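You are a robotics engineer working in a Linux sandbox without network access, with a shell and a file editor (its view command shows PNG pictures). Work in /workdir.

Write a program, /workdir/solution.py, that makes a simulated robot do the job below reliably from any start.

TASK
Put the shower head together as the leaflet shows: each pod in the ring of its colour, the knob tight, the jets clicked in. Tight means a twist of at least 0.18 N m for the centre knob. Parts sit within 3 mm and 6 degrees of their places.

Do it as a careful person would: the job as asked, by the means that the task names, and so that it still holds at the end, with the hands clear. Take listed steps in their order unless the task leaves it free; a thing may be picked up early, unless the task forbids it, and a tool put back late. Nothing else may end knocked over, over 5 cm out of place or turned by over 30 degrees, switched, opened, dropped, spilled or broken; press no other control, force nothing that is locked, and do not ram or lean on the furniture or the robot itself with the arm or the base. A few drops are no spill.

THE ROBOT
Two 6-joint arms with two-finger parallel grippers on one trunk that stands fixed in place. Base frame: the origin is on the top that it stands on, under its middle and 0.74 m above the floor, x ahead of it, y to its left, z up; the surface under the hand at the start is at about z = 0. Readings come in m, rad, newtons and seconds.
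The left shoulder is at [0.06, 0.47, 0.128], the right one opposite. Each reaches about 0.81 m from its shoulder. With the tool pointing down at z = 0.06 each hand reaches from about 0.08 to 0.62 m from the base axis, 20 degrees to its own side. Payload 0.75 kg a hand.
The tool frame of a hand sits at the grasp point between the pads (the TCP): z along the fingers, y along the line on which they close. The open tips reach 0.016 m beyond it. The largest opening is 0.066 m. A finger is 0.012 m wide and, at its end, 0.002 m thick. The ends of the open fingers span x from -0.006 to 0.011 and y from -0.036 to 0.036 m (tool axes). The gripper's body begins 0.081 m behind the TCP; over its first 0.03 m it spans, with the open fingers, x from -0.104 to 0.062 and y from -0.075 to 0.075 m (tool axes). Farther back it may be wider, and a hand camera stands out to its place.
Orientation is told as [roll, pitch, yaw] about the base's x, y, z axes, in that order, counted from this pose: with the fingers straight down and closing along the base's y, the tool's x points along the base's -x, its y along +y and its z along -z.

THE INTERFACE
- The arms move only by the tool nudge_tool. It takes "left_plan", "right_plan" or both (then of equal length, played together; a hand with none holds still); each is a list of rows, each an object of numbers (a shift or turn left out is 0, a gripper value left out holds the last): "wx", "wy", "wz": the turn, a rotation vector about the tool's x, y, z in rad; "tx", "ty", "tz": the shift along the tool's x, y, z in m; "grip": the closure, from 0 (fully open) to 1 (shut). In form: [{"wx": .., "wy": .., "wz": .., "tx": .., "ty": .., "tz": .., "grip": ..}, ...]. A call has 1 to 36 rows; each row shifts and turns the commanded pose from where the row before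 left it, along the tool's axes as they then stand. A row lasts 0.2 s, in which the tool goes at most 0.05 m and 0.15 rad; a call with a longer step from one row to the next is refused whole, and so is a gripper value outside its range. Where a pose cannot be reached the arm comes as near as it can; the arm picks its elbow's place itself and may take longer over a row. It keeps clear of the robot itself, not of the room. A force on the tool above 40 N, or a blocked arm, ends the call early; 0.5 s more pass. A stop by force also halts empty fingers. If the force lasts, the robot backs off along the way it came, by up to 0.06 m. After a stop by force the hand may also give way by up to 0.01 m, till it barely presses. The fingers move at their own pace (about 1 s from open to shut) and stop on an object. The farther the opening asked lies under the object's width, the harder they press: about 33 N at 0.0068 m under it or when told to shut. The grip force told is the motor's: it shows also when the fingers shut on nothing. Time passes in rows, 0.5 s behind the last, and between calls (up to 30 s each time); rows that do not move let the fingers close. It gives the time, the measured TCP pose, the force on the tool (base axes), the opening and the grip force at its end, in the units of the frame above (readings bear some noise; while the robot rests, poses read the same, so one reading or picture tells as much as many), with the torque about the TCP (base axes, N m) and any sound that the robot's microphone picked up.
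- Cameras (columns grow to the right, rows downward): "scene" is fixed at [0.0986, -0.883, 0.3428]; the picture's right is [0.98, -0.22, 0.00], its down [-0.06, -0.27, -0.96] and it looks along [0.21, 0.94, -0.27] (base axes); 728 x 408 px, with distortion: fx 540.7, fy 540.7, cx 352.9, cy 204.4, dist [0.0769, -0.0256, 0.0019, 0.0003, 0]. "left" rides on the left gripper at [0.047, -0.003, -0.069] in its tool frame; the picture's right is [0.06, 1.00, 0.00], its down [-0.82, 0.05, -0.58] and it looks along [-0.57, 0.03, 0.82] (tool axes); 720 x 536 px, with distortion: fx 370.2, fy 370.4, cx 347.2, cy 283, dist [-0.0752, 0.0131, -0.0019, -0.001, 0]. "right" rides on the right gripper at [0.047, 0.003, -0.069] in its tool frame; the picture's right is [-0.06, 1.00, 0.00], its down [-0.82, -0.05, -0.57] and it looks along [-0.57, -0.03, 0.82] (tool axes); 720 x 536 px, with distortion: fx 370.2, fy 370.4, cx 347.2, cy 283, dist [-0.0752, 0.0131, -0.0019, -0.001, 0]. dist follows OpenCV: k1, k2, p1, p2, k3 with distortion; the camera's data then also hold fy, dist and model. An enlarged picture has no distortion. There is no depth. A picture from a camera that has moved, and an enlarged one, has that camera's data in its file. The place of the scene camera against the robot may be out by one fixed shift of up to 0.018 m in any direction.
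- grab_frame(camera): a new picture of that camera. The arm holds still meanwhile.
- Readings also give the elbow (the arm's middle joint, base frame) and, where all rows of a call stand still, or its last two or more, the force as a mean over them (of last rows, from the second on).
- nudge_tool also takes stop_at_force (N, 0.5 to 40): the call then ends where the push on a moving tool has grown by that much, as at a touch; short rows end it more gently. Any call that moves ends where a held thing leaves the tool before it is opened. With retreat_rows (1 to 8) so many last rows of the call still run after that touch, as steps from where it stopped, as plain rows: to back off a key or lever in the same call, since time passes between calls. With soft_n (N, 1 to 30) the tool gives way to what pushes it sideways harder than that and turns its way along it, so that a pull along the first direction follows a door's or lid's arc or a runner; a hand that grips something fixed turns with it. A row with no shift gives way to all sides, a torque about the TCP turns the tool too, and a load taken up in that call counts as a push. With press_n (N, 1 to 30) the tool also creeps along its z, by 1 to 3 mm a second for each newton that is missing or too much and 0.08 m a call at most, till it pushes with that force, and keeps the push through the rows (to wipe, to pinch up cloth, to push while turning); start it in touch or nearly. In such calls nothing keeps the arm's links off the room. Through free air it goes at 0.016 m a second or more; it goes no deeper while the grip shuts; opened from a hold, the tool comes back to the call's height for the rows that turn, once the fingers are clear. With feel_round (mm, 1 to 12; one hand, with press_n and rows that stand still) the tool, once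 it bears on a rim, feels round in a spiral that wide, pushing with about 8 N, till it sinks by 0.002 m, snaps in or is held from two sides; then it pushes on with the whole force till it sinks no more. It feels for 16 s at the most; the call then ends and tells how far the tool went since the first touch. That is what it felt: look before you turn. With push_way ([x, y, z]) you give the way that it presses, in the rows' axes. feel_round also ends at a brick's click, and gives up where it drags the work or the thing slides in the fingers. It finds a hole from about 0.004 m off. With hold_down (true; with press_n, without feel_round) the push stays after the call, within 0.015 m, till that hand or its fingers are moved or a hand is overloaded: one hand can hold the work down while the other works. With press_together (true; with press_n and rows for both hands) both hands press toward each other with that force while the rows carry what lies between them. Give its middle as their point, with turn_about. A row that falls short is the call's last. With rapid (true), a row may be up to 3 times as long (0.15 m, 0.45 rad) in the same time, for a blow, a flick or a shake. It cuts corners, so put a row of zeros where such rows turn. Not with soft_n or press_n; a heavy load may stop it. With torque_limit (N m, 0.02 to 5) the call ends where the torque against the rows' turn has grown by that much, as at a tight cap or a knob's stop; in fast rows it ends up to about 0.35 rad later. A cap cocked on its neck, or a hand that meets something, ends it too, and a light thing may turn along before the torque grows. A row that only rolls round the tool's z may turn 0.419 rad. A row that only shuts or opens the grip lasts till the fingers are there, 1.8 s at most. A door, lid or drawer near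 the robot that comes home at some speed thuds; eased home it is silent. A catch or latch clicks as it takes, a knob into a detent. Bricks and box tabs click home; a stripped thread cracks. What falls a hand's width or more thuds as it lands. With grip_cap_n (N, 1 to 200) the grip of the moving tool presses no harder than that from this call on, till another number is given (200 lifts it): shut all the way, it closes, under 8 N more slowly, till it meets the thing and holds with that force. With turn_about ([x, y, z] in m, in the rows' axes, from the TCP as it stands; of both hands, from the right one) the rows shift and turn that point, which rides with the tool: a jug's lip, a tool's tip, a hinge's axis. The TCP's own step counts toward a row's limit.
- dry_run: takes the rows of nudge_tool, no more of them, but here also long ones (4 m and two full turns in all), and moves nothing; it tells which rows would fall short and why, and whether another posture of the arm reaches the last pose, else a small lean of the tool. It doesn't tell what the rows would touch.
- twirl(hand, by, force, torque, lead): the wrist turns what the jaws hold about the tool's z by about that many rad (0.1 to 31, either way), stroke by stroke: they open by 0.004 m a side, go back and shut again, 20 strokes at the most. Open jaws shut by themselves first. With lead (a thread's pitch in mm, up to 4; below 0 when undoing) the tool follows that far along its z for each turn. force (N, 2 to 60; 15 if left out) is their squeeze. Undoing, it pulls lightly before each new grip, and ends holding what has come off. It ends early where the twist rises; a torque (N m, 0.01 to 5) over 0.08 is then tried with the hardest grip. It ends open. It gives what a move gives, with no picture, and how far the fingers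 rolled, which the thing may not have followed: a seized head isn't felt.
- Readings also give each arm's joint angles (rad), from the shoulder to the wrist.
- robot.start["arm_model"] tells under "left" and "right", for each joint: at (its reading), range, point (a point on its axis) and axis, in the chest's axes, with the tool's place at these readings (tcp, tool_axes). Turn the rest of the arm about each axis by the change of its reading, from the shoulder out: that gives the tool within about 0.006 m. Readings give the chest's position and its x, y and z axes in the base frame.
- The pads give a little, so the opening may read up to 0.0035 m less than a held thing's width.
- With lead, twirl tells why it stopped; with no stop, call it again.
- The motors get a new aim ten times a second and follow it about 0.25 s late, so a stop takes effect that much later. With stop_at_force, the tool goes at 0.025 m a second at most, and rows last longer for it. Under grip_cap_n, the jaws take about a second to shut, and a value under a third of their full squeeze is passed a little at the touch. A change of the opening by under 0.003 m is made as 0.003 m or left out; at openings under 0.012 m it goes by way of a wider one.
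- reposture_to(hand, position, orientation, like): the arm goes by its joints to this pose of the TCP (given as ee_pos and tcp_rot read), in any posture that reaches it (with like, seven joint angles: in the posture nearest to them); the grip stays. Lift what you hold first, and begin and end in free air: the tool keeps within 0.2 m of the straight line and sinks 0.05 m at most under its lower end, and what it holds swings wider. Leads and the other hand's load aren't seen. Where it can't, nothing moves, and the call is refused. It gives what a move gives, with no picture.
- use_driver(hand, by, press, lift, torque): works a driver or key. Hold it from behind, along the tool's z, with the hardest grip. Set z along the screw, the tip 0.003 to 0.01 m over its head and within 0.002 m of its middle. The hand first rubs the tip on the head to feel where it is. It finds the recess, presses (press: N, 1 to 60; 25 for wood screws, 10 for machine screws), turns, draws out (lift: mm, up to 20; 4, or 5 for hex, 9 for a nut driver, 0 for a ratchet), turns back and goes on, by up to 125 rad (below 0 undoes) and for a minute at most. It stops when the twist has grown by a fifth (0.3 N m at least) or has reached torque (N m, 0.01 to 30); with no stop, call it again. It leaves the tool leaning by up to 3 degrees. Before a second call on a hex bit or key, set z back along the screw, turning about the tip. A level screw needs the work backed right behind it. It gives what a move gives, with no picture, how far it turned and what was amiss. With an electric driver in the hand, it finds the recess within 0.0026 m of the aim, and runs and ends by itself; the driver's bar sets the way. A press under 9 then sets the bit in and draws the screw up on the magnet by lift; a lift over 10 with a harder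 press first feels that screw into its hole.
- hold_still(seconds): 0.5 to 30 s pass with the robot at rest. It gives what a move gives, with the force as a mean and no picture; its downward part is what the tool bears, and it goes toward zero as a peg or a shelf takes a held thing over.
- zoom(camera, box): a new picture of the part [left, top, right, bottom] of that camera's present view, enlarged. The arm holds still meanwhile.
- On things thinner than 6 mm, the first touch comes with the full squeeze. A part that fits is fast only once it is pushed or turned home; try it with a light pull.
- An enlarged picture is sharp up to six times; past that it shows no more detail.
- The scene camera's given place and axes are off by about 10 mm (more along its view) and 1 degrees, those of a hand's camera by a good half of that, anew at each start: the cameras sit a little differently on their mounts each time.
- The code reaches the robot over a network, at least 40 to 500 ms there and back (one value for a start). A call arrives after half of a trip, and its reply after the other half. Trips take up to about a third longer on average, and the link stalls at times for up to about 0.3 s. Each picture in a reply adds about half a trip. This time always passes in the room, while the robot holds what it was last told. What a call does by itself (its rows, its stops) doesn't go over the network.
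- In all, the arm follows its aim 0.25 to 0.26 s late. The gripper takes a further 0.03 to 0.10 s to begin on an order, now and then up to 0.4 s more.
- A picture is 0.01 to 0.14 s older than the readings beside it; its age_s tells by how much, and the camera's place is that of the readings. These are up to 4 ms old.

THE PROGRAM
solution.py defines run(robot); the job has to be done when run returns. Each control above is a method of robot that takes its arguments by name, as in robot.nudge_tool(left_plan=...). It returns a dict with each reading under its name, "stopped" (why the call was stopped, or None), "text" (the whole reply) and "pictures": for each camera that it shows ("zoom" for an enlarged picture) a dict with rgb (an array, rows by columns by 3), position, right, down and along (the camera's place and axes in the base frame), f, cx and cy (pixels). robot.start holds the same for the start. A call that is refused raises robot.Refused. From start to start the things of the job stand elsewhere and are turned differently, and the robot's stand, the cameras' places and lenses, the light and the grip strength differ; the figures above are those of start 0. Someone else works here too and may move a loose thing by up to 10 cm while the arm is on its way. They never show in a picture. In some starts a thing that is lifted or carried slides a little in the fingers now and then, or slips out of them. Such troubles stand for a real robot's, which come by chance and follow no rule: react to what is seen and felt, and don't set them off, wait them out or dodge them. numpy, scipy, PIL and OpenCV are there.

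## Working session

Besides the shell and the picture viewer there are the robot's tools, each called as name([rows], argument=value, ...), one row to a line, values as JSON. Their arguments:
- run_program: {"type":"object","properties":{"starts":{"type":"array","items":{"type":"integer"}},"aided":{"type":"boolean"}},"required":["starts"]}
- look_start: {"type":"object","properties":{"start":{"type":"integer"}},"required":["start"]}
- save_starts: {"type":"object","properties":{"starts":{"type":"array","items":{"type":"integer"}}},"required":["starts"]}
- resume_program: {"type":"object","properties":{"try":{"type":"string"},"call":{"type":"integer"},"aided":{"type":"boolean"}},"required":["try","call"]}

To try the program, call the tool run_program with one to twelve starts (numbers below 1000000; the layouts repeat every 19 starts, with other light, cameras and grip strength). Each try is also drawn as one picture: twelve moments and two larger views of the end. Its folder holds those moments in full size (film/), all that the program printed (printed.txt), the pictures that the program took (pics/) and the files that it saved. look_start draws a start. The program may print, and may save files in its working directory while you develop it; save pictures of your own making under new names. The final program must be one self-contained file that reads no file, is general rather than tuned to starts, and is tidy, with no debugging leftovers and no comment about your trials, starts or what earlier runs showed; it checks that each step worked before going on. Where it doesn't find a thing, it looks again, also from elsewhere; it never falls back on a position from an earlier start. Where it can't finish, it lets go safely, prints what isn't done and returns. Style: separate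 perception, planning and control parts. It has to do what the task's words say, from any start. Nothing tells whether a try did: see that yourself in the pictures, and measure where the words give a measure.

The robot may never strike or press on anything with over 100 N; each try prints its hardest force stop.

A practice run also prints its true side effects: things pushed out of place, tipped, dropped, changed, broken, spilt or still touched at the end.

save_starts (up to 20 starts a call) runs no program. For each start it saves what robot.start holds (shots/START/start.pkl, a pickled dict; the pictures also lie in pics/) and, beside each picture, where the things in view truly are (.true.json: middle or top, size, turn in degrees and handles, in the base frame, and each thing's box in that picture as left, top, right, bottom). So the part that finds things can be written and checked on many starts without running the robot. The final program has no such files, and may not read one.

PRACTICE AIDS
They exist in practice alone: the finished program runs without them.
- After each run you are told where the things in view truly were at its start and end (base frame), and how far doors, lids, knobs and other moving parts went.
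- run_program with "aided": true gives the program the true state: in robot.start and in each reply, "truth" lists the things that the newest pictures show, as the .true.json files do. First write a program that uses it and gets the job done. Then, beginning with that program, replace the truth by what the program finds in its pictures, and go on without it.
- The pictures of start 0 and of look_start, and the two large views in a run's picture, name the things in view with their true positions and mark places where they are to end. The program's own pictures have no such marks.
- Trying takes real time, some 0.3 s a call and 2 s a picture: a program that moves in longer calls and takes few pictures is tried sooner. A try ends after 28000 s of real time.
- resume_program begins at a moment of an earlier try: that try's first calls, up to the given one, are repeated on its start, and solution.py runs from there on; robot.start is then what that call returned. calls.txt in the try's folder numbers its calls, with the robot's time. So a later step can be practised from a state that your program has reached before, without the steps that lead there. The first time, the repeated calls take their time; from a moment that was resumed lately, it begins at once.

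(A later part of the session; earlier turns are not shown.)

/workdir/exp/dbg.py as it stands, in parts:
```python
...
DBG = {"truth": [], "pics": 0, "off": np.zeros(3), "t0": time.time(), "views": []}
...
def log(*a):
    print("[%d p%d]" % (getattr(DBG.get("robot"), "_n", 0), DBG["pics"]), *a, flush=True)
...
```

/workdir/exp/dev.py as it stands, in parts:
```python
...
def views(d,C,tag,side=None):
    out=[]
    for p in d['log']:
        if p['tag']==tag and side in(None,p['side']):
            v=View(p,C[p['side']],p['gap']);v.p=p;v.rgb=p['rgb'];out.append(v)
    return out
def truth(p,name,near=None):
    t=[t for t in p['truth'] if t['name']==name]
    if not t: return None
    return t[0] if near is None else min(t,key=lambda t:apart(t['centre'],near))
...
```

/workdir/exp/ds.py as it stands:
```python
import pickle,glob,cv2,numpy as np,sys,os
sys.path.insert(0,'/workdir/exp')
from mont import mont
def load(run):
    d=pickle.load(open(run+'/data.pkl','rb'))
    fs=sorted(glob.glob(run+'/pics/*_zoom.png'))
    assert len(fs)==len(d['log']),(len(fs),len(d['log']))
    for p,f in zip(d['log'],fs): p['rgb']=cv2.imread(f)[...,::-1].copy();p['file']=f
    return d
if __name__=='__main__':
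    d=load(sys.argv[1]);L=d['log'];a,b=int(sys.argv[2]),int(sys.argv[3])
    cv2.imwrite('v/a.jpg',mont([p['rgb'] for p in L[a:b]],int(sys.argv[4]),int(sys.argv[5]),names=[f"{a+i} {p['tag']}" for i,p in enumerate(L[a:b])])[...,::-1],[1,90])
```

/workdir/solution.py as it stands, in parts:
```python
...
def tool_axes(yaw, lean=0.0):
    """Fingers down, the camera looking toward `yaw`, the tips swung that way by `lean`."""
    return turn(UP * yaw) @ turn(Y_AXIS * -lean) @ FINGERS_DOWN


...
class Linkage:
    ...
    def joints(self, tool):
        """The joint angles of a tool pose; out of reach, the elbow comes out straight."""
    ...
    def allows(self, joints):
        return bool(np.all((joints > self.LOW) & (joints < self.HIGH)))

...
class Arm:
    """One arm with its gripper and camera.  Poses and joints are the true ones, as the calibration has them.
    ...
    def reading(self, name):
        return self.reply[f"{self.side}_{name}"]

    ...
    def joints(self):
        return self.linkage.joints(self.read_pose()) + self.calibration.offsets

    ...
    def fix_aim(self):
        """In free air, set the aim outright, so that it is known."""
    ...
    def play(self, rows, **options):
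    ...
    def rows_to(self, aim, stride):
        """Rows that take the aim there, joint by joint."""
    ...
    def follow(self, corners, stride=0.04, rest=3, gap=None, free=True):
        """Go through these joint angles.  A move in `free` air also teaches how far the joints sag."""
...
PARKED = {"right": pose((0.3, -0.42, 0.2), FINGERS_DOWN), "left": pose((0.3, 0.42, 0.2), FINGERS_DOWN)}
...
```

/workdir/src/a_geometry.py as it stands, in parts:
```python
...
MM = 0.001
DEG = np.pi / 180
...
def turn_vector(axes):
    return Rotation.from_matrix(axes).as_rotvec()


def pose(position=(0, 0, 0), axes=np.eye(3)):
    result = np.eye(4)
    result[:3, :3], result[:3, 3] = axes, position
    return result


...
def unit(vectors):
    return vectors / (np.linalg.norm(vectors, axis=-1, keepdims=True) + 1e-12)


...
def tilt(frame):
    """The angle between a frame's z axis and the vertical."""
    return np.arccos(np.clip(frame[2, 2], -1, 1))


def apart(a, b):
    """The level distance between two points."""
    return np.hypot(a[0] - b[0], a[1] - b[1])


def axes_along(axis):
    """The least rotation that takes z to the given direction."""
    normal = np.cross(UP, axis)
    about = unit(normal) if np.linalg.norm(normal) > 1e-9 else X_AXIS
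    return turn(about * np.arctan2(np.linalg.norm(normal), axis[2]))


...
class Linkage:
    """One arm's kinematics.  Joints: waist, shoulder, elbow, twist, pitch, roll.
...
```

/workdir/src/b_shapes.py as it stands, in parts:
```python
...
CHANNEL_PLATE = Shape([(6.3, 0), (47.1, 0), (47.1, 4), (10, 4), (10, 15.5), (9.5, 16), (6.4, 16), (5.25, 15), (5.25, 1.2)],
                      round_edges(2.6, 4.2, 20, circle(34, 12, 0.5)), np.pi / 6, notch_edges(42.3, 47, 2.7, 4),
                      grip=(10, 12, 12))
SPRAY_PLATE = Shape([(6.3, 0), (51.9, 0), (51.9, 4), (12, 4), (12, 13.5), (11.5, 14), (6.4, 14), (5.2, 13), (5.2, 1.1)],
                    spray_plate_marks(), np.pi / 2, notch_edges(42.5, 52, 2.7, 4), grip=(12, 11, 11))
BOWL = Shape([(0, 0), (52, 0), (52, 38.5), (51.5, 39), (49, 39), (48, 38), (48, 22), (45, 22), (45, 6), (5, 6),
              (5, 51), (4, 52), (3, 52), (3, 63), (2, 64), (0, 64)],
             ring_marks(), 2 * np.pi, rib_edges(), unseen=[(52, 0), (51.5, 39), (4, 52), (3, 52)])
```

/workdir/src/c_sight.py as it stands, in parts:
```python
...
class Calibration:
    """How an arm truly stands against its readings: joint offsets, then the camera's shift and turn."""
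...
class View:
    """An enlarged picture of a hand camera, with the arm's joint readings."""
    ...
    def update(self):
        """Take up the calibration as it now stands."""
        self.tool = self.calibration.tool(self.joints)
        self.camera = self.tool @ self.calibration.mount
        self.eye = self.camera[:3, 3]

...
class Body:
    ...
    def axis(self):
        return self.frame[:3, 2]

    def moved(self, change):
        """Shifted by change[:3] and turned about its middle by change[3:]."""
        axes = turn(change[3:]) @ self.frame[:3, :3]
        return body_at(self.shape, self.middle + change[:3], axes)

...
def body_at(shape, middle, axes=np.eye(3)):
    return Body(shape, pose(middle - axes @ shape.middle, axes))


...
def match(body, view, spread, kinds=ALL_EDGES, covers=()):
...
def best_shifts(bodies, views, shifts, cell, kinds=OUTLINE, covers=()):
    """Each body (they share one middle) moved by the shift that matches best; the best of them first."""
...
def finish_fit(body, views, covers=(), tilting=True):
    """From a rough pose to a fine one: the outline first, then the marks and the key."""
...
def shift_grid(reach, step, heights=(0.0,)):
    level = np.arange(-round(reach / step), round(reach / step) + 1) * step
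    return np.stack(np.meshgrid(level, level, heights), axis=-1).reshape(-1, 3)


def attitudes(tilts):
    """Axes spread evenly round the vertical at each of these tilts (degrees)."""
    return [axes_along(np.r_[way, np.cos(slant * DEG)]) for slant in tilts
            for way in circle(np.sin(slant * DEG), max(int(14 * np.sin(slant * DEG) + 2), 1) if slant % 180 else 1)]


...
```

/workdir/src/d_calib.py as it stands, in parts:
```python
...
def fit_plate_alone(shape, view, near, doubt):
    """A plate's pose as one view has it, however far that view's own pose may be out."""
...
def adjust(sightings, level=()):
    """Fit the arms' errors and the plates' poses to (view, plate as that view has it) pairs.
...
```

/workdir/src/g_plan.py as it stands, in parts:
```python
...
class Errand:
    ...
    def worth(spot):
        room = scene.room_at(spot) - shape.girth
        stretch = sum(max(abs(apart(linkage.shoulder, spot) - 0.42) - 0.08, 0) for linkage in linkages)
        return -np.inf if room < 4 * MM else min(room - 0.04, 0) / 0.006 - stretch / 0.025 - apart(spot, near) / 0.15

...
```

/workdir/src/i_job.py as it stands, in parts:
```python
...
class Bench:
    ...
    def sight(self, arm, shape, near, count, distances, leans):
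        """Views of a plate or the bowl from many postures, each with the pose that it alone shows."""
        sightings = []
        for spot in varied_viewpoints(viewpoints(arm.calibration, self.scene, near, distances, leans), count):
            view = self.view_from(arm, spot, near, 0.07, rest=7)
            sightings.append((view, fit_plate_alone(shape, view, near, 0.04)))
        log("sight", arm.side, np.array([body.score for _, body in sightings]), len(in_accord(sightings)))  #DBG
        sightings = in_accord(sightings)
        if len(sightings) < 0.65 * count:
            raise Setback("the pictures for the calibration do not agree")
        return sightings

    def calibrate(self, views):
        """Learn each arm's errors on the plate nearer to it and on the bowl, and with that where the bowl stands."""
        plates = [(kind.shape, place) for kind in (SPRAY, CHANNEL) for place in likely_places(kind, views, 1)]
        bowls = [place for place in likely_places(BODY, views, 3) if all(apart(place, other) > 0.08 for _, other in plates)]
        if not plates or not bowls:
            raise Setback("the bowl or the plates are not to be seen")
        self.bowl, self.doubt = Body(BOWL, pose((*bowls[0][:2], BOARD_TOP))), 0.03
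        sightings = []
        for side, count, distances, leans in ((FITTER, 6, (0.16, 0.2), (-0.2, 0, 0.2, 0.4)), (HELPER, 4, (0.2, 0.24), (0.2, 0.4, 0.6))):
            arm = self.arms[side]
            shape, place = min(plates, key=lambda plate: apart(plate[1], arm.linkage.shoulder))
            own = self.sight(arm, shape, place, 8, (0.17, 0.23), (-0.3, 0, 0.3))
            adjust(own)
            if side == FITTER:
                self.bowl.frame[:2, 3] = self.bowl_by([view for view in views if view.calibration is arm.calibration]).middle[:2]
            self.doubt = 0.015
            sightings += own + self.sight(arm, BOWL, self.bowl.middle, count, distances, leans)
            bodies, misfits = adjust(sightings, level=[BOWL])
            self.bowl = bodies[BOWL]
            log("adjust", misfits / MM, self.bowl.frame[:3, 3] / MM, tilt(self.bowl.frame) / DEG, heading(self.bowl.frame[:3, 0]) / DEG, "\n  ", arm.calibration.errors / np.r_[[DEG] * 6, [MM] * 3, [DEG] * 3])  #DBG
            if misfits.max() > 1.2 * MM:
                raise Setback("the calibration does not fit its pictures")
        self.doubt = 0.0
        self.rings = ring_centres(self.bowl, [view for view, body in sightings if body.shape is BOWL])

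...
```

run_program(starts=[0,4], aided=true)

```text
start 0: the program crashed; ended at 362 s after 203 calls; force stops 0; side effects: none; picture: runs/008_start0/film.png
truly, at the start (base frame, m): clay bead pod middle [0.229, 0.215, 0.02], turned -23.0 degrees; mineral bead pod middle [0.274, 0.014, 0.02], turned 134.0 degrees; carbon bead pod middle [0.212, 0.065, 0.012], turned 143.0 degrees; flow limiter middle [0.468, 0.138, 0.02], turned 24.0 degrees; channel plate middle [0.475, 0.25, 0.02], turned -6.0 degrees; massage rotor middle [0.408, 0.14, 0.018], turned 179.0 degrees; spray plate middle [0.373, -0.225, 0.019], turned 25.0 degrees; jet nozzle middle [0.275, -0.21, 0.022], turned -90.0 degrees; jet nozzle middle [0.268, -0.146, 0.02], turned -169.0 degrees; jet nozzle middle [0.23, -0.21, 0.02], turned 62.0 degrees; jet nozzle middle [0.468, -0.323, 0.02], turned -142.0 degrees; centre knob middle [0.453, -0.377, 0.021], turned -150.0 degrees; shower head body middle [0.354, -0.07, 0.044], turned -90.0 degrees; shower head parts board middle [0.36, -0.07, 0.015], turned -90.0 degrees; shower head leaflet middle [0.618, -0.173, 0.133], turned -88.0 degrees; small yellow t-shirt middle [0.295, 0.417, 0.03], its own corners (two of the hem, then the upper outer ends) [[0.241, 0.401, 0.001], [0.254, 0.463, 0.001], [0.277, 0.512, 0.001], [0.34, 0.399, 0.001]], the middle of its top edge [0.283, 0.468, 0.033], 21% lying open
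truly, at the end (base frame, m): clay bead pod middle [0.229, 0.215, 0.02], turned -23.0 degrees; mineral bead pod middle [0.274, 0.014, 0.02], turned 134.0 degrees; carbon bead pod middle [0.212, 0.065, 0.012], turned 143.0 degrees; flow limiter middle [0.468, 0.138, 0.02], turned 24.0 degrees; channel plate middle [0.475, 0.25, 0.02], turned -6.0 degrees; massage rotor middle [0.408, 0.14, 0.018], turned 179.0 degrees; spray plate middle [0.373, -0.225, 0.019], turned 25.0 degrees; jet nozzle middle [0.275, -0.21, 0.022], turned -90.0 degrees; jet nozzle middle [0.268, -0.146, 0.02], turned -169.0 degrees; jet nozzle middle [0.23, -0.21, 0.02], turned 62.0 degrees; jet nozzle middle [0.468, -0.323, 0.02], turned -142.0 degrees; centre knob middle [0.453, -0.377, 0.021], turned -150.0 degrees; shower head body middle [0.354, -0.07, 0.044], turned -90.0 degrees; small yellow t-shirt middle [0.295, 0.417, 0.03], its own corners (two of the hem, then the upper outer ends) [[0.241, 0.401, 0.001], [0.254, 0.463, 0.001], [0.277, 0.512, 0.001], [0.34, 0.399, 0.001]], the middle of its top edge [0.283, 0.468, 0.033], 21% lying open; shower head parts board middle [0.36, -0.07, 0.015], turned -90.0 degrees; shower head leaflet middle [0.618, -0.173, 0.133], turned -88.0 degrees
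[57 p26] sight right [0.92 0.93 0.91 0.9  0.93 0.9  0.93 0.92] 8
[70 p32] sight right [0.74 0.75 0.79 0.76 0.78 0.77] 6
[70 p32] adjust [2.75 1.17 3.34 1.92 3.69 3.49 1.55 2.37 2.73 4.18 2.56 2.84 3.91 3.54] [429.7  -83.97  44.66] 4.386319280411844 -1.524605652493036 
   [ 0.02 -3.49  1.2  -4.89 -0.2   2.2  -1.02 -2.87 15.15 -2.12 -3.37  0.15]
[70 p32] SETBACK bearings the calibration does not fit its pictures
[124 p58] sight right [0.91 0.93 0.9  0.92 0.91 0.93 0.92 0.9 ] 8
[137 p64] sight right [0.74 0.75 0.8  0.78 0.77 0.78] 6
[137 p64] adjust [1.21 0.86 1.36 1.42 1.32 1.38 1.72 1.37 1.65 1.26 1.05 0.93 1.33 1.38] [402.63 -71.72 -18.06] 3.657281419833416 -4.817500537301798 
   [  1.74   4.15  -1.32  -2.72   1.09   5.85 -10.68   0.05   6.25  -1.03   1.98   0.36]
[137 p64] SETBACK bearings the calibration does not fit its pictures
[191 p90] sight right [0.91 0.91 0.89 0.89 0.91 0.89 0.92 0.92] 8
[204 p96] sight right [0.72 0.75 0.79 0.77 0.78 0.78] 6
[204 p96] adjust [0.52 0.42 0.61 0.53 0.61 0.44 0.46 0.52 0.9  0.68 0.42 0.55 0.62 0.95] [426.08 -75.18  35.53] 3.6827333861159905 1.7178076638367101 
   [-0.02 -3.34  1.3  -3.21 -0.96 -1.51 -3.84  0.28 14.08 -0.59 -1.45 -0.1 ]
[204 p96] sight left [] 0
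[204 p96] SETBACK bearings the pictures for the calibration do not agree
Traceback (most recent call last):
  File "solution.py", line 1763, in run
    bench.get_bearings()
    ~~~~~~~~~~~~~~~~~~^^
  File "solution.py", line 1579, in get_bearings
    self.calibrate(views)
    ~~~~~~~~~~~~~~^^^^^^^
  File "solution.py", line 1549, in calibrate
    own = self.sight(arm, shape, place, 8, (0.17, 0.23), (-0.3, 0, 0.3))
  File "solution.py", line 1535, in sight
    raise Setback("the pictures for the calibration do not agree")
<run_path>.Setback: the pictures for the calibration do not agree

start 4: the program ran to its end; ended at 1053 s after 461 calls; force stops 0; side effects: none; picture: runs/008_start4/film.png
truly, at the start (base frame, m): clay bead pod middle [0.193, 0.195, 0.008], turned 27.0 degrees; mineral bead pod middle [0.192, 0.119, 0.008], turned 72.0 degrees; carbon bead pod middle [0.246, 0.259, 0.02], turned 95.0 degrees; flow limiter middle [0.313, 0.106, 0.02], turned 176.0 degrees; channel plate middle [0.342, 0.25, 0.02], turned -33.0 degrees; massage rotor middle [0.374, 0.067, 0.018], turned -113.0 degrees; spray plate middle [0.365, -0.228, 0.019], turned -156.0 degrees; jet nozzle middle [0.483, 0.032, 0.02], turned 93.0 degrees; jet nozzle middle [0.241, -0.16, 0.02], turned -123.0 degrees; jet nozzle middle [0.233, -0.227, 0.02], turned 0.0 degrees; jet nozzle middle [0.307, -0.319, 0.02], turned 107.0 degrees; centre knob middle [0.479, -0.333, 0.021], turned -62.0 degrees; shower head body middle [0.354, -0.07, 0.044], turned -90.0 degrees; shower head parts board middle [0.36, -0.07, 0.015], turned -90.0 degrees; shower head leaflet middle [0.631, -0.079, 0.133], turned -89.0 degrees; small yellow t-shirt middle [0.295, 0.417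, 0.03], its own corners (two of the hem, then the upper outer ends) [[0.241, 0.401, 0.001], [0.254, 0.463, 0.001], [0.277, 0.512, 0.001], [0.34, 0.399, 0.001]], the middle of its top edge [0.283, 0.468, 0.033], 21% lying open
truly, at the end (base frame, m): clay bead pod middle [0.193, 0.195, 0.008], turned 27.0 degrees; mineral bead pod middle [0.192, 0.119, 0.008], turned 72.0 degrees; flow limiter middle [0.385, -0.072, 0.028], turned 87.0 degrees; channel plate middle [0.342, 0.25, 0.02], turned -33.0 degrees; massage rotor middle [0.374, 0.067, 0.018], turned -113.0 degrees; spray plate middle [0.365, -0.228, 0.019], turned -156.0 degrees; jet nozzle middle [0.483, 0.032, 0.02], turned 93.0 degrees; centre knob middle [0.479, -0.333, 0.021], turned -62.0 degrees; small yellow t-shirt middle [0.295, 0.417, 0.03], its own corners (two of the hem, then the upper outer ends) [[0.241, 0.401, 0.001], [0.254, 0.463, 0.001], [0.277, 0.512, 0.001], [0.34, 0.399, 0.001]], the middle of its top edge [0.283, 0.468, 0.033], 21% lying open; shower head body middle [0.353, -0.07, 0.044], turned -90.0 degrees; shower head parts board middle [0.36, -0.07, 0.015], turned -90.0 degrees; hand towel middle [0.116, -0.659, 0.433], its own corners [[-0.005, -0.662, 0.305], [0.234, -0.669, 0.307], [0.232, -0.646, 0.315], [-0.002, -0.651, 0.316]], 6% lying open; shower head leaflet middle [0.631, -0.079, 0.133], turned -89.0 degrees
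r score 0.39 col 0.61 [388.96 -78.01  42.04] tilt 32.3 | truth off [ 3.96 -6.01 14.04] tilt 45
[348 p134] stock spray plate 0.28*(354,-229)
[348 p134] stock flow limiter 
[348 p134] stock brown pod 0.21*(196,194)
[348 p134] stock channel plate 0.28*(348,248)
[348 p134] stock rotor 0.26*(377,63)
[348 p134] stock jet 0.22*(300,-309) 0.19*(304,-323) 0.17(496,28) 0.12*(222,-225) 0.10*(230,-156)
[348 p134] stock white pod 0.19(525,-276) 0.18(397,-220) 0.15*(193,118)
[348 p134] stock centre knob 0.36(463,-331) 0.32(137,-418) 0.22(345,-62) 0.20(421,-18) 0.19(245,257) 0.17(358,-233)
[348 p134] stock black pod 0.42(361,-113) 0.36(141,-420) 0.30*(250,259) 0.21(357,-58)
[386 p152] stock spray plate 0.30*(353,-227)
[386 p152] stock flow limiter 
[386 p152] stock brown pod 0.24*(197,192)
[386 p152] stock channel plate 0.24*(349,247)
[386 p152] stock rotor 0.24*(377,64)
[386 p152] stock jet 0.26(469,26) 0.24*(302,-311) 0.19*(485,41) 0.17*(230,-236) 0.16*(231,-157)
[386 p152] stock white pod 0.23*(196,119) 0.17(394,-206) 0.17(395,-225) 0.11(523,-270)
[386 p152] stock centre knob 0.32(463,-330) 0.22(399,-19) 0.21(252,255) 0.18(367,-40) 0.14(481,242)
[386 p152] stock black pod 0.34*(247,257) 0.33(361,-111) 0.24(408,-16) 0.22(363,-57)
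[386 p152] SETBACK it is nowhere to be seen
[424 p170] stock spray plate 0.31*(355,-229)
[424 p170] stock flow limiter 
[424 p170] stock brown pod 0.23*(195,193)
[424 p170] stock channel plate 0.36*(348,251)
[424 p170] stock rotor 0.41*(381,65) 0.12(330,388)
[424 p170] stock jet 0.31*(491,30) 0.25*(301,-317) 0.23*(299,-310) 0.16*(229,-228) 0.14*(244,-156)
[424 p170] stock white pod 0.25(521,-273) 0.16(389,-246) 0.16*(193,120)
[424 p170] stock centre knob 0.27(390,-27) 0.23*(484,-330) 0.20(242,259) 0.20(363,-45) 0.16(368,-116) 0.15(354,-232)
[424 p170] stock black pod 0.32*(249,261) 0.32(387,-27) 0.23(359,-63) 0.17(372,-116)
[462 p188] stock spray plate 0.26*(353,-228)
[462 p188] stock flow limiter 
[462 p188] stock brown pod 0.21*(197,194)
[462 p188] stock channel plate 0.33*(348,248)
[462 p188] stock rotor 0.27*(380,64) 0.10(337,367)
[462 p188] stock jet 0.22*(300,-309) 0.19*(304,-323) 0.19(497,28) 0.15*(222,-225) 0.12(230,-153)
[462 p188] stock white pod 0.27(399,-216) 0.24*(196,116) 0.23(524,-270)
[462 p188] stock centre knob 0.37(463,-330) 0.21(360,-102) 0.21(346,-61) 0.18(131,-421) 0.18(357,-232) 0.17(246,260)
[462 p188] stock black pod 0.39(361,-113) 0.36(141,-420) 0.31*(251,256) 0.25(348,-63)
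[462 p188] SETBACK it is nowhere to be seen
```

```bash
cd /workdir && cat >> exp/dev.py <<'E'
def run_views(run):
    st=pickle.load(open(run+'/start.pkl','rb'));P=[]
    with open(run+'/views.pkl','rb') as f:
        while True:
            try: P.append(pickle.load(f))
            except EOFError: break
    fs=sorted(glob.glob(run+'/pics/*_zoom.png'),key=lambda f:int(os.path.basename(f).split('_')[0]))
    L={h:Linkage(st['arm_model'][h],np.array(st['chest position'])) for h in('left','right')};C={}
    def get(k,shared=False):
        """picture number as logged (p26 -> 26)"""
        p=P[k-1];p['rgb']=cv2.imread(fs[k-1])[...,::-1].copy()
        c=C.get(p['side']) if shared else None
        if c is None:
            c=Calibration(L[p['side']],p['mount']);c.errors=p['errors'].copy()
            if shared: C[p['side']]=c
        v=View(p,c,p['gap']);v.p=p;v.rgb=p['rgb'];return v
    get.n=len(P);get.files=len(fs);get.P=P;get.L=L
    return get
E
cat > exp/t18.py <<'E'
from dev import *
g=run_views('runs/008_start0');print(g.n,g.files)
V=[g(k,True) for k in range(19,27)];t=np.array(truth(V[0].p,'spray plate')['centre'])
S=[(v,fit_plate_alone(SPRAY_PLATE,v,t,0.04)) for v in V]
P,m=adjust(S);print(m/MM,V[0].calibration.errors/np.r_[[DEG] * 6, [MM] * 3, [DEG] * 3],P[SPRAY_PLATE].middle-t)
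B=[g(k,True) for k in range(27,33)]
SB=[(v,fit_plate_alone(BOWL,v,np.array([.415,-.07,.044]),0.04)) for v in B]
for v,b in SB: print(b.score,b.frame[:3,3]/MM,turn_vector(b.frame[:3,:3])/DEG)
for v,b in S: print(b.score,b.frame[:3,3]/MM,turn_vector(b.frame[:3,:3])/DEG)
E
python exp/t18.py; head -c 1500 runs/008_start4/printed.txt
```

```text
96 96
[0.11 0.1  0.08 0.08 0.07 0.07 0.08 0.12] [ 0.   -0.48  0.09 -3.03  0.11  1.16 -8.21  1.05 10.42 -0.53  0.36  0.06] [ 0.   -0.01  0.  ]
0.73951465 [421.43 -78.11  16.05] [ 0.19 -0.44 -1.18]
0.74907905 [421.61 -77.69  16.15] [ 0.27 -0.26 -1.28]
0.79484975 [421.36 -78.18  16.08] [ 0.25 -0.38 -1.25]
0.7642986 [421.32 -77.58  16.2 ] [ 0.4  -0.33 -1.23]
0.77771807 [421.37 -77.84  16.32] [ 0.42 -0.48 -1.1 ]
0.7687496 [421.64 -77.91  16.12] [ 0.24 -0.48 -1.  ]
0.92269397 [ 376.49 -212.91   21.53] [  3.99  -1.97 114.36]
0.9301903 [ 369.95 -222.45   21.13] [  3.36  -0.45 113.63]
0.906251 [ 376.53 -225.74   26.06] [  2.43  -2.97 113.81]
0.9049268 [ 361.29 -228.57   20.41] [  2.22  -1.29 113.91]
0.9302759 [ 365.91 -224.75   23.81] [  2.9   -1.6  114.13]
0.90414256 [ 351.5  -223.73   14.23] [  2.63   0.6  113.96]
0.9300364 [ 370.7  -217.38   26.66] [  2.89  -1.17 113.55]
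0.92084116 [ 364.36 -209.77   16.55] [  4.12  -0.22 114.39]
[57 p26] sight right [0.88 0.87 0.85 0.86 0.87 0.86 0.86 0.86] 8
[70 p32] sight right [0.67 0.72 0.69 0.72 0.73 0.69] 6
[70 p32] adjust [0.74 1.01 0.64 0.96 1.14 1.09 1.12 1.1  1.67 0.83 1.34 1.32 1.72 1.29] [427.38 -78.64   5.65] 1.8073384188373656 0.18756396672580275 
   [-0.1  -0.56  1.74 -2.94 -2.09 -3.73 -5.24 -4.07  8.59  0.17  0.27 -0.21]
[70 p32] SETBACK bearings the calibration does not fit its pictures
[124 p58] sight right [0.86 0.85 0.82 0.85 0.85 0.85 0.83 0.85] 8
[137 p64] sight right [0.67 0.71 0.68 0.72 0.72 0.69] 6
[137 p64] adjust [0.53 0.87 0.41 0.77 0.48 0.43 0.64 0.46 0.9  0.68 1.2  0.73 1.07 0.6 ] [412.88 -72.17  13.83] 1.760370606440303 0.3840877762751382 
   [ 0.01  1.   -1.44 -0.63  1.14 -3.32 -4.08 -0.58  0.12  0.4   0.72 -0.21]
[154 p72] sight left [0.84 0.89 0.85 0.89 0.84 0.87 0.89 0.86] 8
[162 p76] sight left [0.74 0.72 0.69 0.7 ] 4
[162 p76] adjust [0.57 0.8  0.5  0.66 0.51 0.53 0.7  0.49 0.86 0.84 1.13 0.86 1.16 0.82 0.39 0.32 0.48 0.33 0.36 0.43 0.48 0.34 0.91 0.61 0.41 1.09] [417.66 -76.52  12.39] 0.4286200203092629 0.6518493246256235 
   [-0.77 -1.1   2.16  0.78 -2.78 -2.54 -7.72  7.54 11.89  0.07 -0.4  -0.2 ]
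[162 p76] stock spray plate 0.29(352,-225)
[162 p76] stock flow limiter 0.39*(320,105)
[162 p76] stock brown pod 0.17*(199,197)
[162 p76] stock channel plate 0.33*(344,248)
[162 p76] stock rotor 0.20*(376,65)
[162 p76] stock jet 0.28(467,28) 0.24*(237,-167) 0.23*(302,-311) 0.17(495,26) 0.17*(231,-236)
[162 p76] stock white pod 0.20(529
```

```bash
cd /workdir && cat > src/d_calib.py <<'E'


# =============================================================================
# Perception: calibrating the arms on the plates and the bowl
# =============================================================================

BOARD_TOP = 12 * MM


class Sighting:
    """A plate or the bowl as one view has it, however far that view's own pose may be out."""

    def __init__(self, shape, view, near, doubt):
        ray = unit(near - view.eye)
        shifts = shift_grid(doubt, 1.5 * MM) @ axes_along(ray).T
        guesses = [best_shifts([body_at(shape, near + ray * depth, axes) for axes in attitudes((0, 12))], [view], shifts, 1.5 * MM)[0]
                   for depth in np.arange(-0.03, 0.031, 0.006)]
        fits = [finish_fit(guess, [view]) for guess in sorted(guesses, key=lambda body: -body.score)[:4]]
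        self.view, self.shape, self.body = view, shape, max(fits, key=lambda body: body.score)
        self.matches = match(self.body, view, 0.25 * MM)

    def agrees(self, other):
        return (apart(self.body.middle, other.body.middle) < 0.035
                and self.body.frame[:3, 0] @ other.body.frame[:3, 0] > np.cos(14 * DEG))

    def misses(self, frame):
        """How far the edges lie from the thing at this pose; their root sum of squares is the mean in mm."""
        return self.matches.misses(frame) / MM / np.sqrt(self.matches.worth.sum())


def in_accord(sightings):
    """The largest group of sightings that show a thing clearly and in much the same pose."""
    clear = [sighting for sighting in sightings if sighting.body.score > 0.5]
    return max(([other for other in clear if other.agrees(sighting)] for sighting in clear), key=len, default=[])


def adjust(sightings):
    """Fit the arms' errors and the things' poses to sightings; the bowl stands level on the board.

    Returns the things by their shapes, and each sighting's misfit.
    """
    calibrations = list(dict.fromkeys(sighting.view.calibration for sighting in sightings))
    guesses = {sighting.shape: sighting.body for sighting in reversed(sightings)}

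    def apply(values):
        for k, calibration in enumerate(calibrations):
            calibration.errors = values[12 * k:12 * k + 12]
        for sighting in sightings:
            sighting.view.update()
        changes = values[12 * len(calibrations):].reshape(-1, 6)
        return {shape: body.moved(change) for (shape, body), change in zip(guesses.items(), changes)}

    def misses(values):
        things = apply(values)
        doubts = [0.01 * calibration.errors / Calibration.SPREAD for calibration in calibrations]
        if BOWL in things:
            doubts.append(0.01 * np.r_[things[BOWL].axis[:2] / (0.1 * DEG), (things[BOWL].frame[2, 3] - BOARD_TOP) / MM])
        return np.concatenate([sighting.misses(things[sighting.shape].frame) for sighting in sightings] + doubts)

    start = np.concatenate([calibration.errors for calibration in calibrations] + [np.zeros(6 * len(guesses))])
    things = apply(least_squares(misses, start, x_scale=0.01, max_nfev=30).x)
    return things, np.array([np.linalg.norm(sighting.misses(things[sighting.shape].frame)) * MM for sighting in sightings])
E
python - <<'E'
s=open('/workdir/src/i_job.py').read()
s=s.replace("sightings.append((view, fit_plate_alone(shape, view, near, 0.04)))","sightings.append(Sighting(shape, view, near, 0.04))")
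s=s.replace("np.array([body.score for _, body in sightings])","np.array([s.body.score for s in sightings])")
s=s.replace("adjust(sightings, level=[BOWL])","adjust(sightings)")
s=s.replace("[view for view, body in sightings if body.shape is BOWL]","[sighting.view for sighting in sightings if sighting.shape is BOWL]")
open('/workdir/src/i_job.py','w').write(s)
E
cat > exp/t18.py <<'E'
from dev import *
g=run_views('runs/008_start4')
def S(shape,ks,name,off=0):
    V=[g(k,True) for k in ks];t=np.array(truth(V[0].p,name)['centre'])+off
    return [Sighting(shape,v,t,0.04) for v in V]
A=S(SPRAY_PLATE,range(19,27),'spray plate');adjust(A)
A+=S(BOWL,range(27,33),'shower head body',np.array([.061,0,0]));P,m=adjust(A);print(m/MM,P[BOWL].frame[:3,3]/MM,tilt(P[BOWL].frame)/DEG)
c=g(65,True).calibration;c.errors=np.zeros(12)
B=S(CHANNEL_PLATE,range(65,73),'channel plate');adjust(B)
A+=B+S(BOWL,range(73,77),'shower head body',np.array([.061,0,0]));t0=time.time();P,m=adjust(A);print(m/MM,time.time()-t0)
for b in P.values(): print(b.middle/MM,tilt(b.frame)/DEG)
E
python exp/t18.py; grep -v "stock" runs/008_start4/printed.txt | sed -n 14,80p | cut -c1-200
```

```text
[0.12 0.16 0.13 0.15 0.14 0.13 0.15 0.12 0.18 0.18 0.19 0.19 0.17 0.18] [418.84 -74.57  10.16] 0.3858016119720025
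[0.12 0.17 0.13 0.15 0.13 0.12 0.15 0.12 0.19 0.19 0.2  0.2  0.18 0.19 0.1  0.12 0.1  0.09 0.1  0.12 0.09 0.11 0.14 0.23 0.24 0.18] 1.0963294506072998
[414.74 -70.63  42.02] 0.24311183494868807
[341.71 249.88  17.99] 0.0882838607006666
[ 364.82 -228.78   17.2 ] 0.35995336818985585
[162 p76] ===== flow limiter t=341 clock=308.5
[166 p78] inspect left flow limiter score 0.48 col 0.80 [313.45  98.69  15.93] tilt 1.2 | truth off [ 0.45 -7.31 -4.07] tilt 0
[208 p98] inspect left flow limiter score 0.56 col 0.75 [314.04 107.71  15.88] tilt 1.7 | truth off [ 1.04  1.71 -4.12] tilt 0
[208 p98] errand right SEAT merit -6.6 open 28 psi 20 slant 19 t=454
[211 p99]   hover 0.30 [3.8 0.6 0. ]
[212 p99]     line_up 1.55 [ 0.    5.82  0.    4.58 -5.98  0.94] sag [ 0.82 22.94 15.5   3.03 -7.77 -4.38]
[213 p99]     line_up 2.53 [  0.     1.82   8.6    6.12 -11.72  -9.39] sag [ 0.82 22.94 15.5  -5.11 -1.91  5.59]
[214 p99]     line_up 1.06 [ 0.    3.1   0.   -5.42  1.32  7.21] sag [ 0.82 23.   14.24  0.53 -2.   -1.65]
[215 p99]     line_up 1.74 [ 0.    2.49  0.    2.19 -7.93 -1.6 ] sag [ 0.82 23.   14.24  0.56  4.43 -1.21]
[216 p99]     line_up 1.13 [ 0.    2.24  0.    2.54  4.8  -2.27] sag [ 0.82 23.   14.24 -3.71 -0.47  1.88]
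[217 p99]     line_up 1.68 [ 0.    0.95  0.   -4.73  6.67  5.83] sag [ 0.82 23.   14.24  3.19 -9.18 -5.12]
[218 p99]     line_up 0.84 [ 0.    4.85  0.   -1.04 -3.81 -2.5 ] sag [ 0.82 23.   14.24  2.47 -6.11 -1.82]
[219 p99]   at grasp [-0.97 -1.69 -1.67]
[220 p99]   gap 12.5 14.0 28.7
[223 p100]   in hand 0.85 [ 1.78  0.   15.44] -> [5.62 2.67 3.36] axis [-19.39   0.   -53.91] -> [-20.33   0.06 -53.57]
[224 p100]     line_up 2.47 [  0.     1.62   0.     0.94 -11.52  -4.44] sag [  0.38  18.35  15.5   -1.74 -10.71   0.94]
[225 p100]     line_up 1.78 [ 0.    0.53  0.   -0.89 -8.47  1.53] sag [ 0.38 21.83 15.5  -0.25 -5.45 -1.9 ]
[226 p100]     line_up 0.94 [0.   8.77 0.   2.08 3.95 0.59] sag [ 0.38 20.22 15.5  -2.22 -7.55 -1.99]
[227 p100]     line_up 1.90 [ 0.   15.95  0.    1.15 -8.89 -1.14] sag [-0.65  7.31 15.5  -1.04 -9.84 -5.58]
[228 p100]     line_up 1.40 [ 0.   16.19  0.   -0.11 -6.58 -1.68] sag [-0.65  7.31 15.5   1.62 -2.38 -5.3 ]
[229 p100]     line_up 1.31 [ 0.   16.54  0.    0.91 -6.05 -2.5 ] sag [-0.65  7.31 15.5   1.62  0.24 -4.2 ]
[230 p100]     line_up 0.84 [ 0.   16.8   0.    1.04  3.92 -2.25] sag [-0.65  7.31 15.5  -0.41 -2.92 -1.08]
[231 p100]     line_up 0.94 [ 0.   17.03  0.    1.29  4.18  3.07] sag [-0.65  7.31 15.5  -0.17 -6.69 -5.03]
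[232 p100]     line_up 0.32 [ 0.   16.74  0.    0.9   1.09 -5.49] sag [-0.65  7.31 15.5  -1.1  -8.74  0.19]
[233 p100]   down [ 1.5   1.28 14.14] [0.4, -1.3, 21.0] 
[241 p102] seat check flow limiter score 0.25 col 0.49 [389.48 -78.28  27.62] tilt 6.5 | truth off [ 2.48 -8.28 -0.38] tilt 26
[241 p102]    off seat [ 1.32 -2.17  1.08] 6.675435652655623
[247 p105] inspect right flow limiter score 0.57 col 0.91 [389.47 -74.78  39.96] tilt 31.0 | truth off [ 2.47 -4.78 11.96] tilt 26
[247 p105] errand right SEAT merit -3.7 open 28 psi 20 slant 11 t=570
[249 p106]   hover 0.46 [-1.8  4.   0. ]
[250 p106]     line_up 2.63 [ 0.    3.98  0.   -9.8  -7.54  0.38] sag [  1.03  15.99  15.5    2.06 -15.    -0.79]
[251 p106]     line_up 1.00 [ 0.    3.26  0.    3.59 -3.03  0.4 ] sag [  1.03  15.99  15.5   -1.19 -11.69  -0.79]
[252 p106]     line_up 1.22 [ 0.    1.58  0.   -0.78 -5.67  1.9 ] sag [ 1.03 15.99 15.5  -1.86 -8.52 -0.79]
[253 p106]     line_up 1.42 [ 0.    1.64  0.   -3.65 -5.59  0.1 ] sag [ 1.03 20.15 15.5  -1.86 -3.28 -1.05]
[254 p106]     line_up 3.48 [  0.    14.46 -10.25   2.93  16.74   1.64] sag [  1.03  15.76  15.5   -3.63 -12.98  -1.05]
[255 p106]     line_up 4.23 [  0.    14.57 -11.46  -2.16  -0.13   0.2 ] sag [  1.03  15.76  15.5   -1.35 -12.84  -1.32]
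[256 p106]     line_up 3.43 [ 0.   16.46 -7.3  -0.96 -5.05  1.41] sag [  1.03  15.76  15.5   -0.92 -12.84  -1.32]
[257 p106]     line_up 1.37 [ 0.   12.05  0.    1.14 -6.37 -5.42] sag [  1.03  15.76  15.5   -2.3  -12.13   3.54]
[258 p106]     line_up 3.63 [  0.    15.76 -11.9   -1.77   8.54   9.97] sag [  1.03  15.76  15.5   -0.14 -15.    -5.95]
[259 p106]     line_up 4.97 [  0.    16.59 -10.93  -0.21  -6.58  -4.16] sag [ 1.03 15.76 15.5   0.21 -8.42 -1.88]
[261 p106]   at grasp [-1.85 -2.12 -1.24]
[262 p106]   gap 12.5 14.0 28.8
[265 p107]   in hand 0.80 [ 2.34  0.   12.8 ] -> [-1.09  2.91 15.58] axis [-19.69  -0.   -53.81] -> [-17.58  -2.65 -54.47]
[266 p107]     line_up 1.43 [ 0.    2.69  0.    4.43 -4.6   4.33] sag [ -0.94  15.79  15.5    0.2  -14.18  -8.19]
[267 p107]     line_up 3.72 [  0.     5.73 -11.12   0.22   2.07  -1.06] sag [ -0.94  15.79  15.5   -0.27 -13.6   -6.24]
[268 p107]     line_up 6.52 [  0.     6.04 -16.32   2.53  -4.74  -0.73] sag [-0.94 15.79 15.5  -0.27 -8.89 -5.31]
[269 p107]     line_up 4.46 [  0.     5.55 -14.22  -0.44   5.72  -2.09] sag [ -0.94  15.79  15.5    0.2  -14.61  -5.31]
[270 p107]     line_up 5.97 [  0.     5.95 -16.47   0.29  -1.06  -1.76] sag [ -0.94  15.79  15.5    0.2  -13.52  -3.74]
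[271 p107]     line_up 3.38 [ 0.    5.43 -9.99  2.53  3.1   0.97] sag [ -0.94  15.79  15.5    0.2  -15.    -4.13]
[272 p107]     line_up 5.11 [  0.     5.6  -12.38  -0.38  -5.37  -0.21] sag [-0.94 15.79 15.5  -2.59 -9.95 -2.26]
[273 p107]     line_up 0.47 [ 0.    4.97  0.    0.53 -2.04 -0.07] sag [-0.94 15.79 14.76 -2.59 -7.16 -2.26]
[274 p107]     line_up 2.38 [  0.    10.07   7.58   1.85 -11.28  -0.93] sag [-0.94  9.32 14.17 -3.75 -5.95 -4.48]
[275 p107]     line_up 0.77 [ 0.   14.67  0.    1.32 -3.17  0.86] sag [-0.94  9.32  9.72 -1.28  1.88 -6.53]
[276 p107]     line_up 2.01 [ 0.   12.95  0.    4.92  7.62 -8.64] sag [ -0.94   9.32   9.72  -2.42 -11.34  -1.86]
[277 p107]     line_up 1.30 [  6.02  11.85   0.   -12.24   2.69   8.57] sag [ -0.94   9.32   9.72   1.56 -14.72  -5.26]
[278 p107]     line_up 0.66 [ 0.   13.62  0.    1.44  2.57 -5.51] sag [ -2.97   9.32   9.72   4.95 -15.    -2.99]
[279 p107]     line_up 0.19 [ 0.   13.58  0.    0.73 -0.43  1.18] sag [ -2.97   9.32   9.72   4.74 -13.52  -4.21]
[280 p107]   down [ 1.86  0.94 11.9 ] [4.2, 0.8, 18.2] 
[288 p109] seat check flow limiter score 0.21 col 0.77 [389.32 -77.12  29.12] tilt 5.4 | truth off [ 2.32 -5.12  1.12] tilt 46
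[288 p109]    off seat [-0.16 -0.31  2.56] 4.985625407976678
[294 p112] inspect right flow limiter score 0.59 col 0.83 [389.53 -75.93  40.01] tilt 49.5 | truth off [ 2.53 -3.93 12.01] tilt 46
[294 p112] errand right to [ 290.09 -149.96   21.49] tilt 0 merit -10.9 open 21 psi 50 slant 1 t=695
[296 p113]   hover 0.52 [-1.2 -1.2  0. ]
[297 p113]     line_up 3.54 [  0.    -2.46  12.09   1.2  -14.38  -4.23] sag [-2.56 23.    9.98  0.92 -2.69 -3.28]
[298 p113]     line_up 0.55 [ 0.    6.7   0.   -2.49 -0.93  2.72] sag [-2.56 18.98 15.5   1.93 -8.62 -4.97]
[299 p113]   at grasp [-0.07  0.47  3.12]
[300 p113]   gap 0.0 14.0 20.6
```

```bash
cd /workdir && ls runs/008_start4 | head; sed -n '1,6p;212,214p' runs/008_start4/calls.txt | cut -c1-400; cat exp/e3.py; cat exp/base.py | head -60
```

```text
calls.txt
film
film.png
pics
printed.txt
solution.py
start.pkl
state162.pkl
views.pkl
1 1.0 s reposture_to
2 3.5 s nudge_tool
3 4.7 s reposture_to
4 7.2 s nudge_tool
5 7.6 s zoom
6 10.0 s nudge_tool
212 519.5 s nudge_tool
213 521.5 s nudge_tool
214 523.4 s nudge_tool
def run(robot):
    x=X(robot);h='right'
    x.go('left',[0.3,0.35,0.22],[0,0,0],show=False)
    rng=np.random.default_rng(0)
    def meas(r): return ik(np.array(r['right_ee_pos']),rot(r['right_tcp_rot']),q6(r['right_joint angles']))
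    def play(qs,**kw):
        rr=[]
        for q in qs:
            p,R=fk(q);rr+=rows(*x.cmd[h],p,R);x.cmd[h]=(p,R)
        x.r=robot.nudge_tool(right_plan=rr,**kw);return x.r
    x.go(h,[0.40,-0.09,0.14],[0,0,0.8],show=False)
    out=[]
    for mode,(amp,nst) in enumerate([([14,50,26,14,18,14],1),([25,65,40,25,30,25],1),([25,65,40,25,30,25],3)]):
        lag=np.zeros(6)
        for k in range(6):
            P=np.array([0.405,-0.09,0.105])+rng.uniform(-1,1,3)*[0.02,0.02,0.003];R=rot([0,0,0.8+rng.uniform(-0.7,0.7)])
            qt=ik(P,R,meas(x.r))
            a=np.array(amp)*1e-3*[1,1,1,1,-1,1]
            s=''
            for it in range(4):
                qc=qt-lag
                r=play([qc-a,qc-a]+[qc-a*(1-(i+1)/nst) for i in range(nst)])
                q=meas(r);e=(np.array(r['right_ee_pos'])-P)*1000
                out.append((mode,k,it,q-qc,e));lag=q-qc
                s+=' '+str(np.round(e,1))
            r=robot.hold_still(seconds=2);s+=' rest'+str(np.round((np.array(r['right_ee_pos'])-P)*1000,1))
            for dz in(3,6,12):
                r=play([ik(P-[0,0,dz/1000],R,qt)-lag]);s+=f' d{dz}'+str(np.round((np.array(r['right_ee_pos'])-P)*1000+[0,0,dz],1))
            print(mode,s,np.round(lag*1000,1))
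    x.go(h,[0.33,-0.2,0.2],[0,0,0],show=False)
    x.go(h,[0.33,-0.2,0.12],[0,0,0],show=False)
    # the right gripper seen by the left camera
    x.go('left',[0.3,0.3,0.16],[0,0,-0.8],show=False)
    x.go('left',[0.33,0.12,0.10],[0,-0.8,-1.57],show=False)
    x.grab('left','g0');x.zoom('left','g0z',(350,290),1.6);x.zoom('left','g0zz',proj(x.pics['g0'],np.array([0.33,-0.2,0.13]))[0],4)
    x.go(h,[0.33,-0.2,0.12],[0,0,1.57],grip=0.7,show=False);robot.hold_still(seconds=1)
    x.zoom('left','g1z',(350,290),1.6);x.zoom('left','g1zz',proj(x.pics['g0'],np.array([0.33,-0.2,0.13]))[0],4)
    x.go('left',[0.25,0.25,0.2],[0,-0.8,-2.2],show=False);x.grab('left','mast')
    x.save()
import numpy as np, time, pickle, cv2
from scipy.spatial.transform import Rotation as Rot
np.set_printoptions(precision=4,suppress=True,linewidth=200)
R0=np.diag([-1.,1,-1])
def rot(e): return Rot.from_euler('xyz',e).as_matrix()@R0
def pose(r,h):
    return np.array(r[h+'_ee_pos']), rot(r[h+'_tcp_rot'])
def rows(p0,Ra,p1,Rb,grip=None,v=0.04,w=0.12):
    rv=Rot.from_matrix(Ra.T@Rb).as_rotvec()
    n=max(1,int(np.ceil(max(np.linalg.norm(p1-p0)/v,np.linalg.norm(rv)/w))))
    out=[];R=Ra
    for i in range(n):
        t=R.T@(p1-p0)/n
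        d=dict(tx=t[0],ty=t[1],tz=t[2],wx=rv[0]/n,wy=rv[1]/n,wz=rv[2]/n)
        if grip is not None: d['grip']=grip
        out.append({k:float(x) for k,x in d.items()})
        R=R@Rot.from_rotvec(rv/n).as_matrix()
    return out
def proj(pic,P):
    d=np.atleast_2d(P)-pic['position']
    X=d@np.array([pic['right'],pic['down'],pic['along']]).T
    x=X[:,:2]/X[:,2:]
    if 'dist' in pic:
        k1,k2,p1,p2,k3=pic['dist'];r2=(x**2).sum(1,keepdims=True)
        x=x*(1+k1*r2+k2*r2*r2)
    return x*pic['f']+[pic['cx'],pic['cy']]
class X:
    def __init__(s,robot):
        s.robot=robot;s.r=robot.start
        s.cmd={h:pose(s.r,h) for h in ('left','right')}
        s.log=[];s.pics={}
        s.truth={}
        s.note(s.r)
    def note(s,r):
        t=r.get('truth') or []
        if isinstance(t,dict): t=t.get('things',[])
        s.last_truth=t
    def go(s,h,p,e,grip=None,v=0.04,w=0.12,show=True,**kw):
        R=rot(e) if len(np.shape(e))==1 else e
        p=np.array(p,float)
        r=s.robot.nudge_tool(**{h+'_plan':rows(*s.cmd[h],p,R,grip,v,w)},**kw)
        s.cmd[h]=(p,R);s.r=r
        s.log.append((h,p,R,{k:v for k,v in r.items() if k not in('pictures',)}))
        if show: print('GO',h,p,np.round(Rot.from_matrix(R@R0).as_euler('xyz'),3),'->',r[h+'_ee_pos'],r[h+'_tcp_rot'],r[h+'_force'],r[h+'_finger_gap'],r['stopped'],r['clock'])
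        return r
    def grab(s,h,name):
        r=s.robot.grab_frame(camera=h);s.note(r)
        p=r['pictures'][h];p['reading']={k:v for k,v in s.r.items() if k!='pictures'};p['truth']=s.last_truth;p['hand']=h
        s.pics[name]=p;return p
    def zoom(s,h,name,uv,z):
        w,hh=720/z/2,540/z/2
        u=min(max(uv[0],w),720-w);v=min(max(uv[1],hh),536-hh)
        r=s.robot.zoom(camera=h,box=[int(u-w),int(v-hh),int(u+w),int(v+hh)]);s.note(r)
        p=r['pictures']['zoom'];p['reading']={k:v for k,v in s.r.items() if k!='pictures'};p['truth']=s.last_truth;p['hand']=h
        s.pics[name]=p;return p
    def aim(s,h,P,pitch,yaw,dist,up=0.3):
        R=Rot.from_euler('z',yaw).as_matrix()@rot([0,pitch,0])
        d=np.array([-0.57,0,0.82])+up*np.array([0.82,0,0.57]);d/=np.linalg.norm(d)
        p=np.array(P)-R@(np.array([0.047,0,-0.069])+d*dist)
        return p,R
```

```bash
cd /workdir && cat > exp/e5.py <<'E'
def run(robot):
    DBG["robot"]=robot
    a=Arm(robot,'right');l=Arm(robot,'left');l.fix_aim();l.follow([l.linkage.joints(PARKED['left'])])
    def lag(tag): log(tag,(a.joints-a.aim)*1e3,a.reading('force'),a.reading('moment'))
    a.fix_aim();log(a.reply['text'][:300]);lag('fix')
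    A=a.linkage.joints(pose([0.41,-0.08,0.12],tool_axes(0.8)));B=A-[.1,.1,.1,.1,.1,.1]
    def both(tag):
        a.sag=a.USUAL_SAG.copy()
        a.follow([B,A],free=False,rest=5);lag(tag+' +')
        a.follow([A+[.1,.05,.05,.1,.1,.1],A],free=False,rest=5);lag(tag+' -')
    both('first');both('again')
    rng=np.random.default_rng(0)
    for k in range(3):
        for i in range(8):
            T=pose([rng.uniform(.25,.36),rng.uniform(-.35,-.1),rng.uniform(.16,.22)],tool_axes(0.5+rng.uniform(-2.3,2.3),rng.uniform(-.2,.3)))
            q=a.linkage.joints(T)
            if a.linkage.allows(q): a.follow([q],free=False,rest=0)
        both('after %d'%k)
    a.aim_known=False;a.fix_aim();lag('fix');both('refixed')
    log(robot.dry_run(right_plan=[{'tx':0.0}])['text'][:300]);log(robot.dry_run(right_plan=[{'tz':-0.5}])['text'][:400])
    # staircases of the aim
    for j in (3,4,5,0,2):
        a.follow([B,A],free=False,rest=5);a.follow([a.joints],free=False)
        q0=a.joints;c0=a.aim.copy();out=[]
        for d in list(range(0,13,2))+list(range(10,-13,-2)):
            c=c0.copy();c[j]+=d*1e-3*(1.5 if j==2 else 1);a.play(a.rows_to(c,0.04)+[a.STILL]*3);out.append((a.joints-q0)[j]*1e3)
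        log('joint',j,np.array(out).round(1),'others',(a.joints-q0)*1e3)
E
python - <<'E'
import glob
src=''.join(open(f).read() for f in sorted(glob.glob('/workdir/src/[a-z]_*.py')))+open('/workdir/exp/dbg.py').read()+open('/workdir/exp/e5.py').read()
open('/workdir/solution.py','w').write(src)
E
cat > mkexp.py <<'E'
import glob,sys
src=''.join(open(f).read() for f in sorted(glob.glob('/workdir/src/[a-z]_*.py')))+open('/workdir/exp/dbg.py').read()+open(sys.argv[1]).read()
open('/workdir/solution.py','w').write(src)
E
```

```text
(no output)
```

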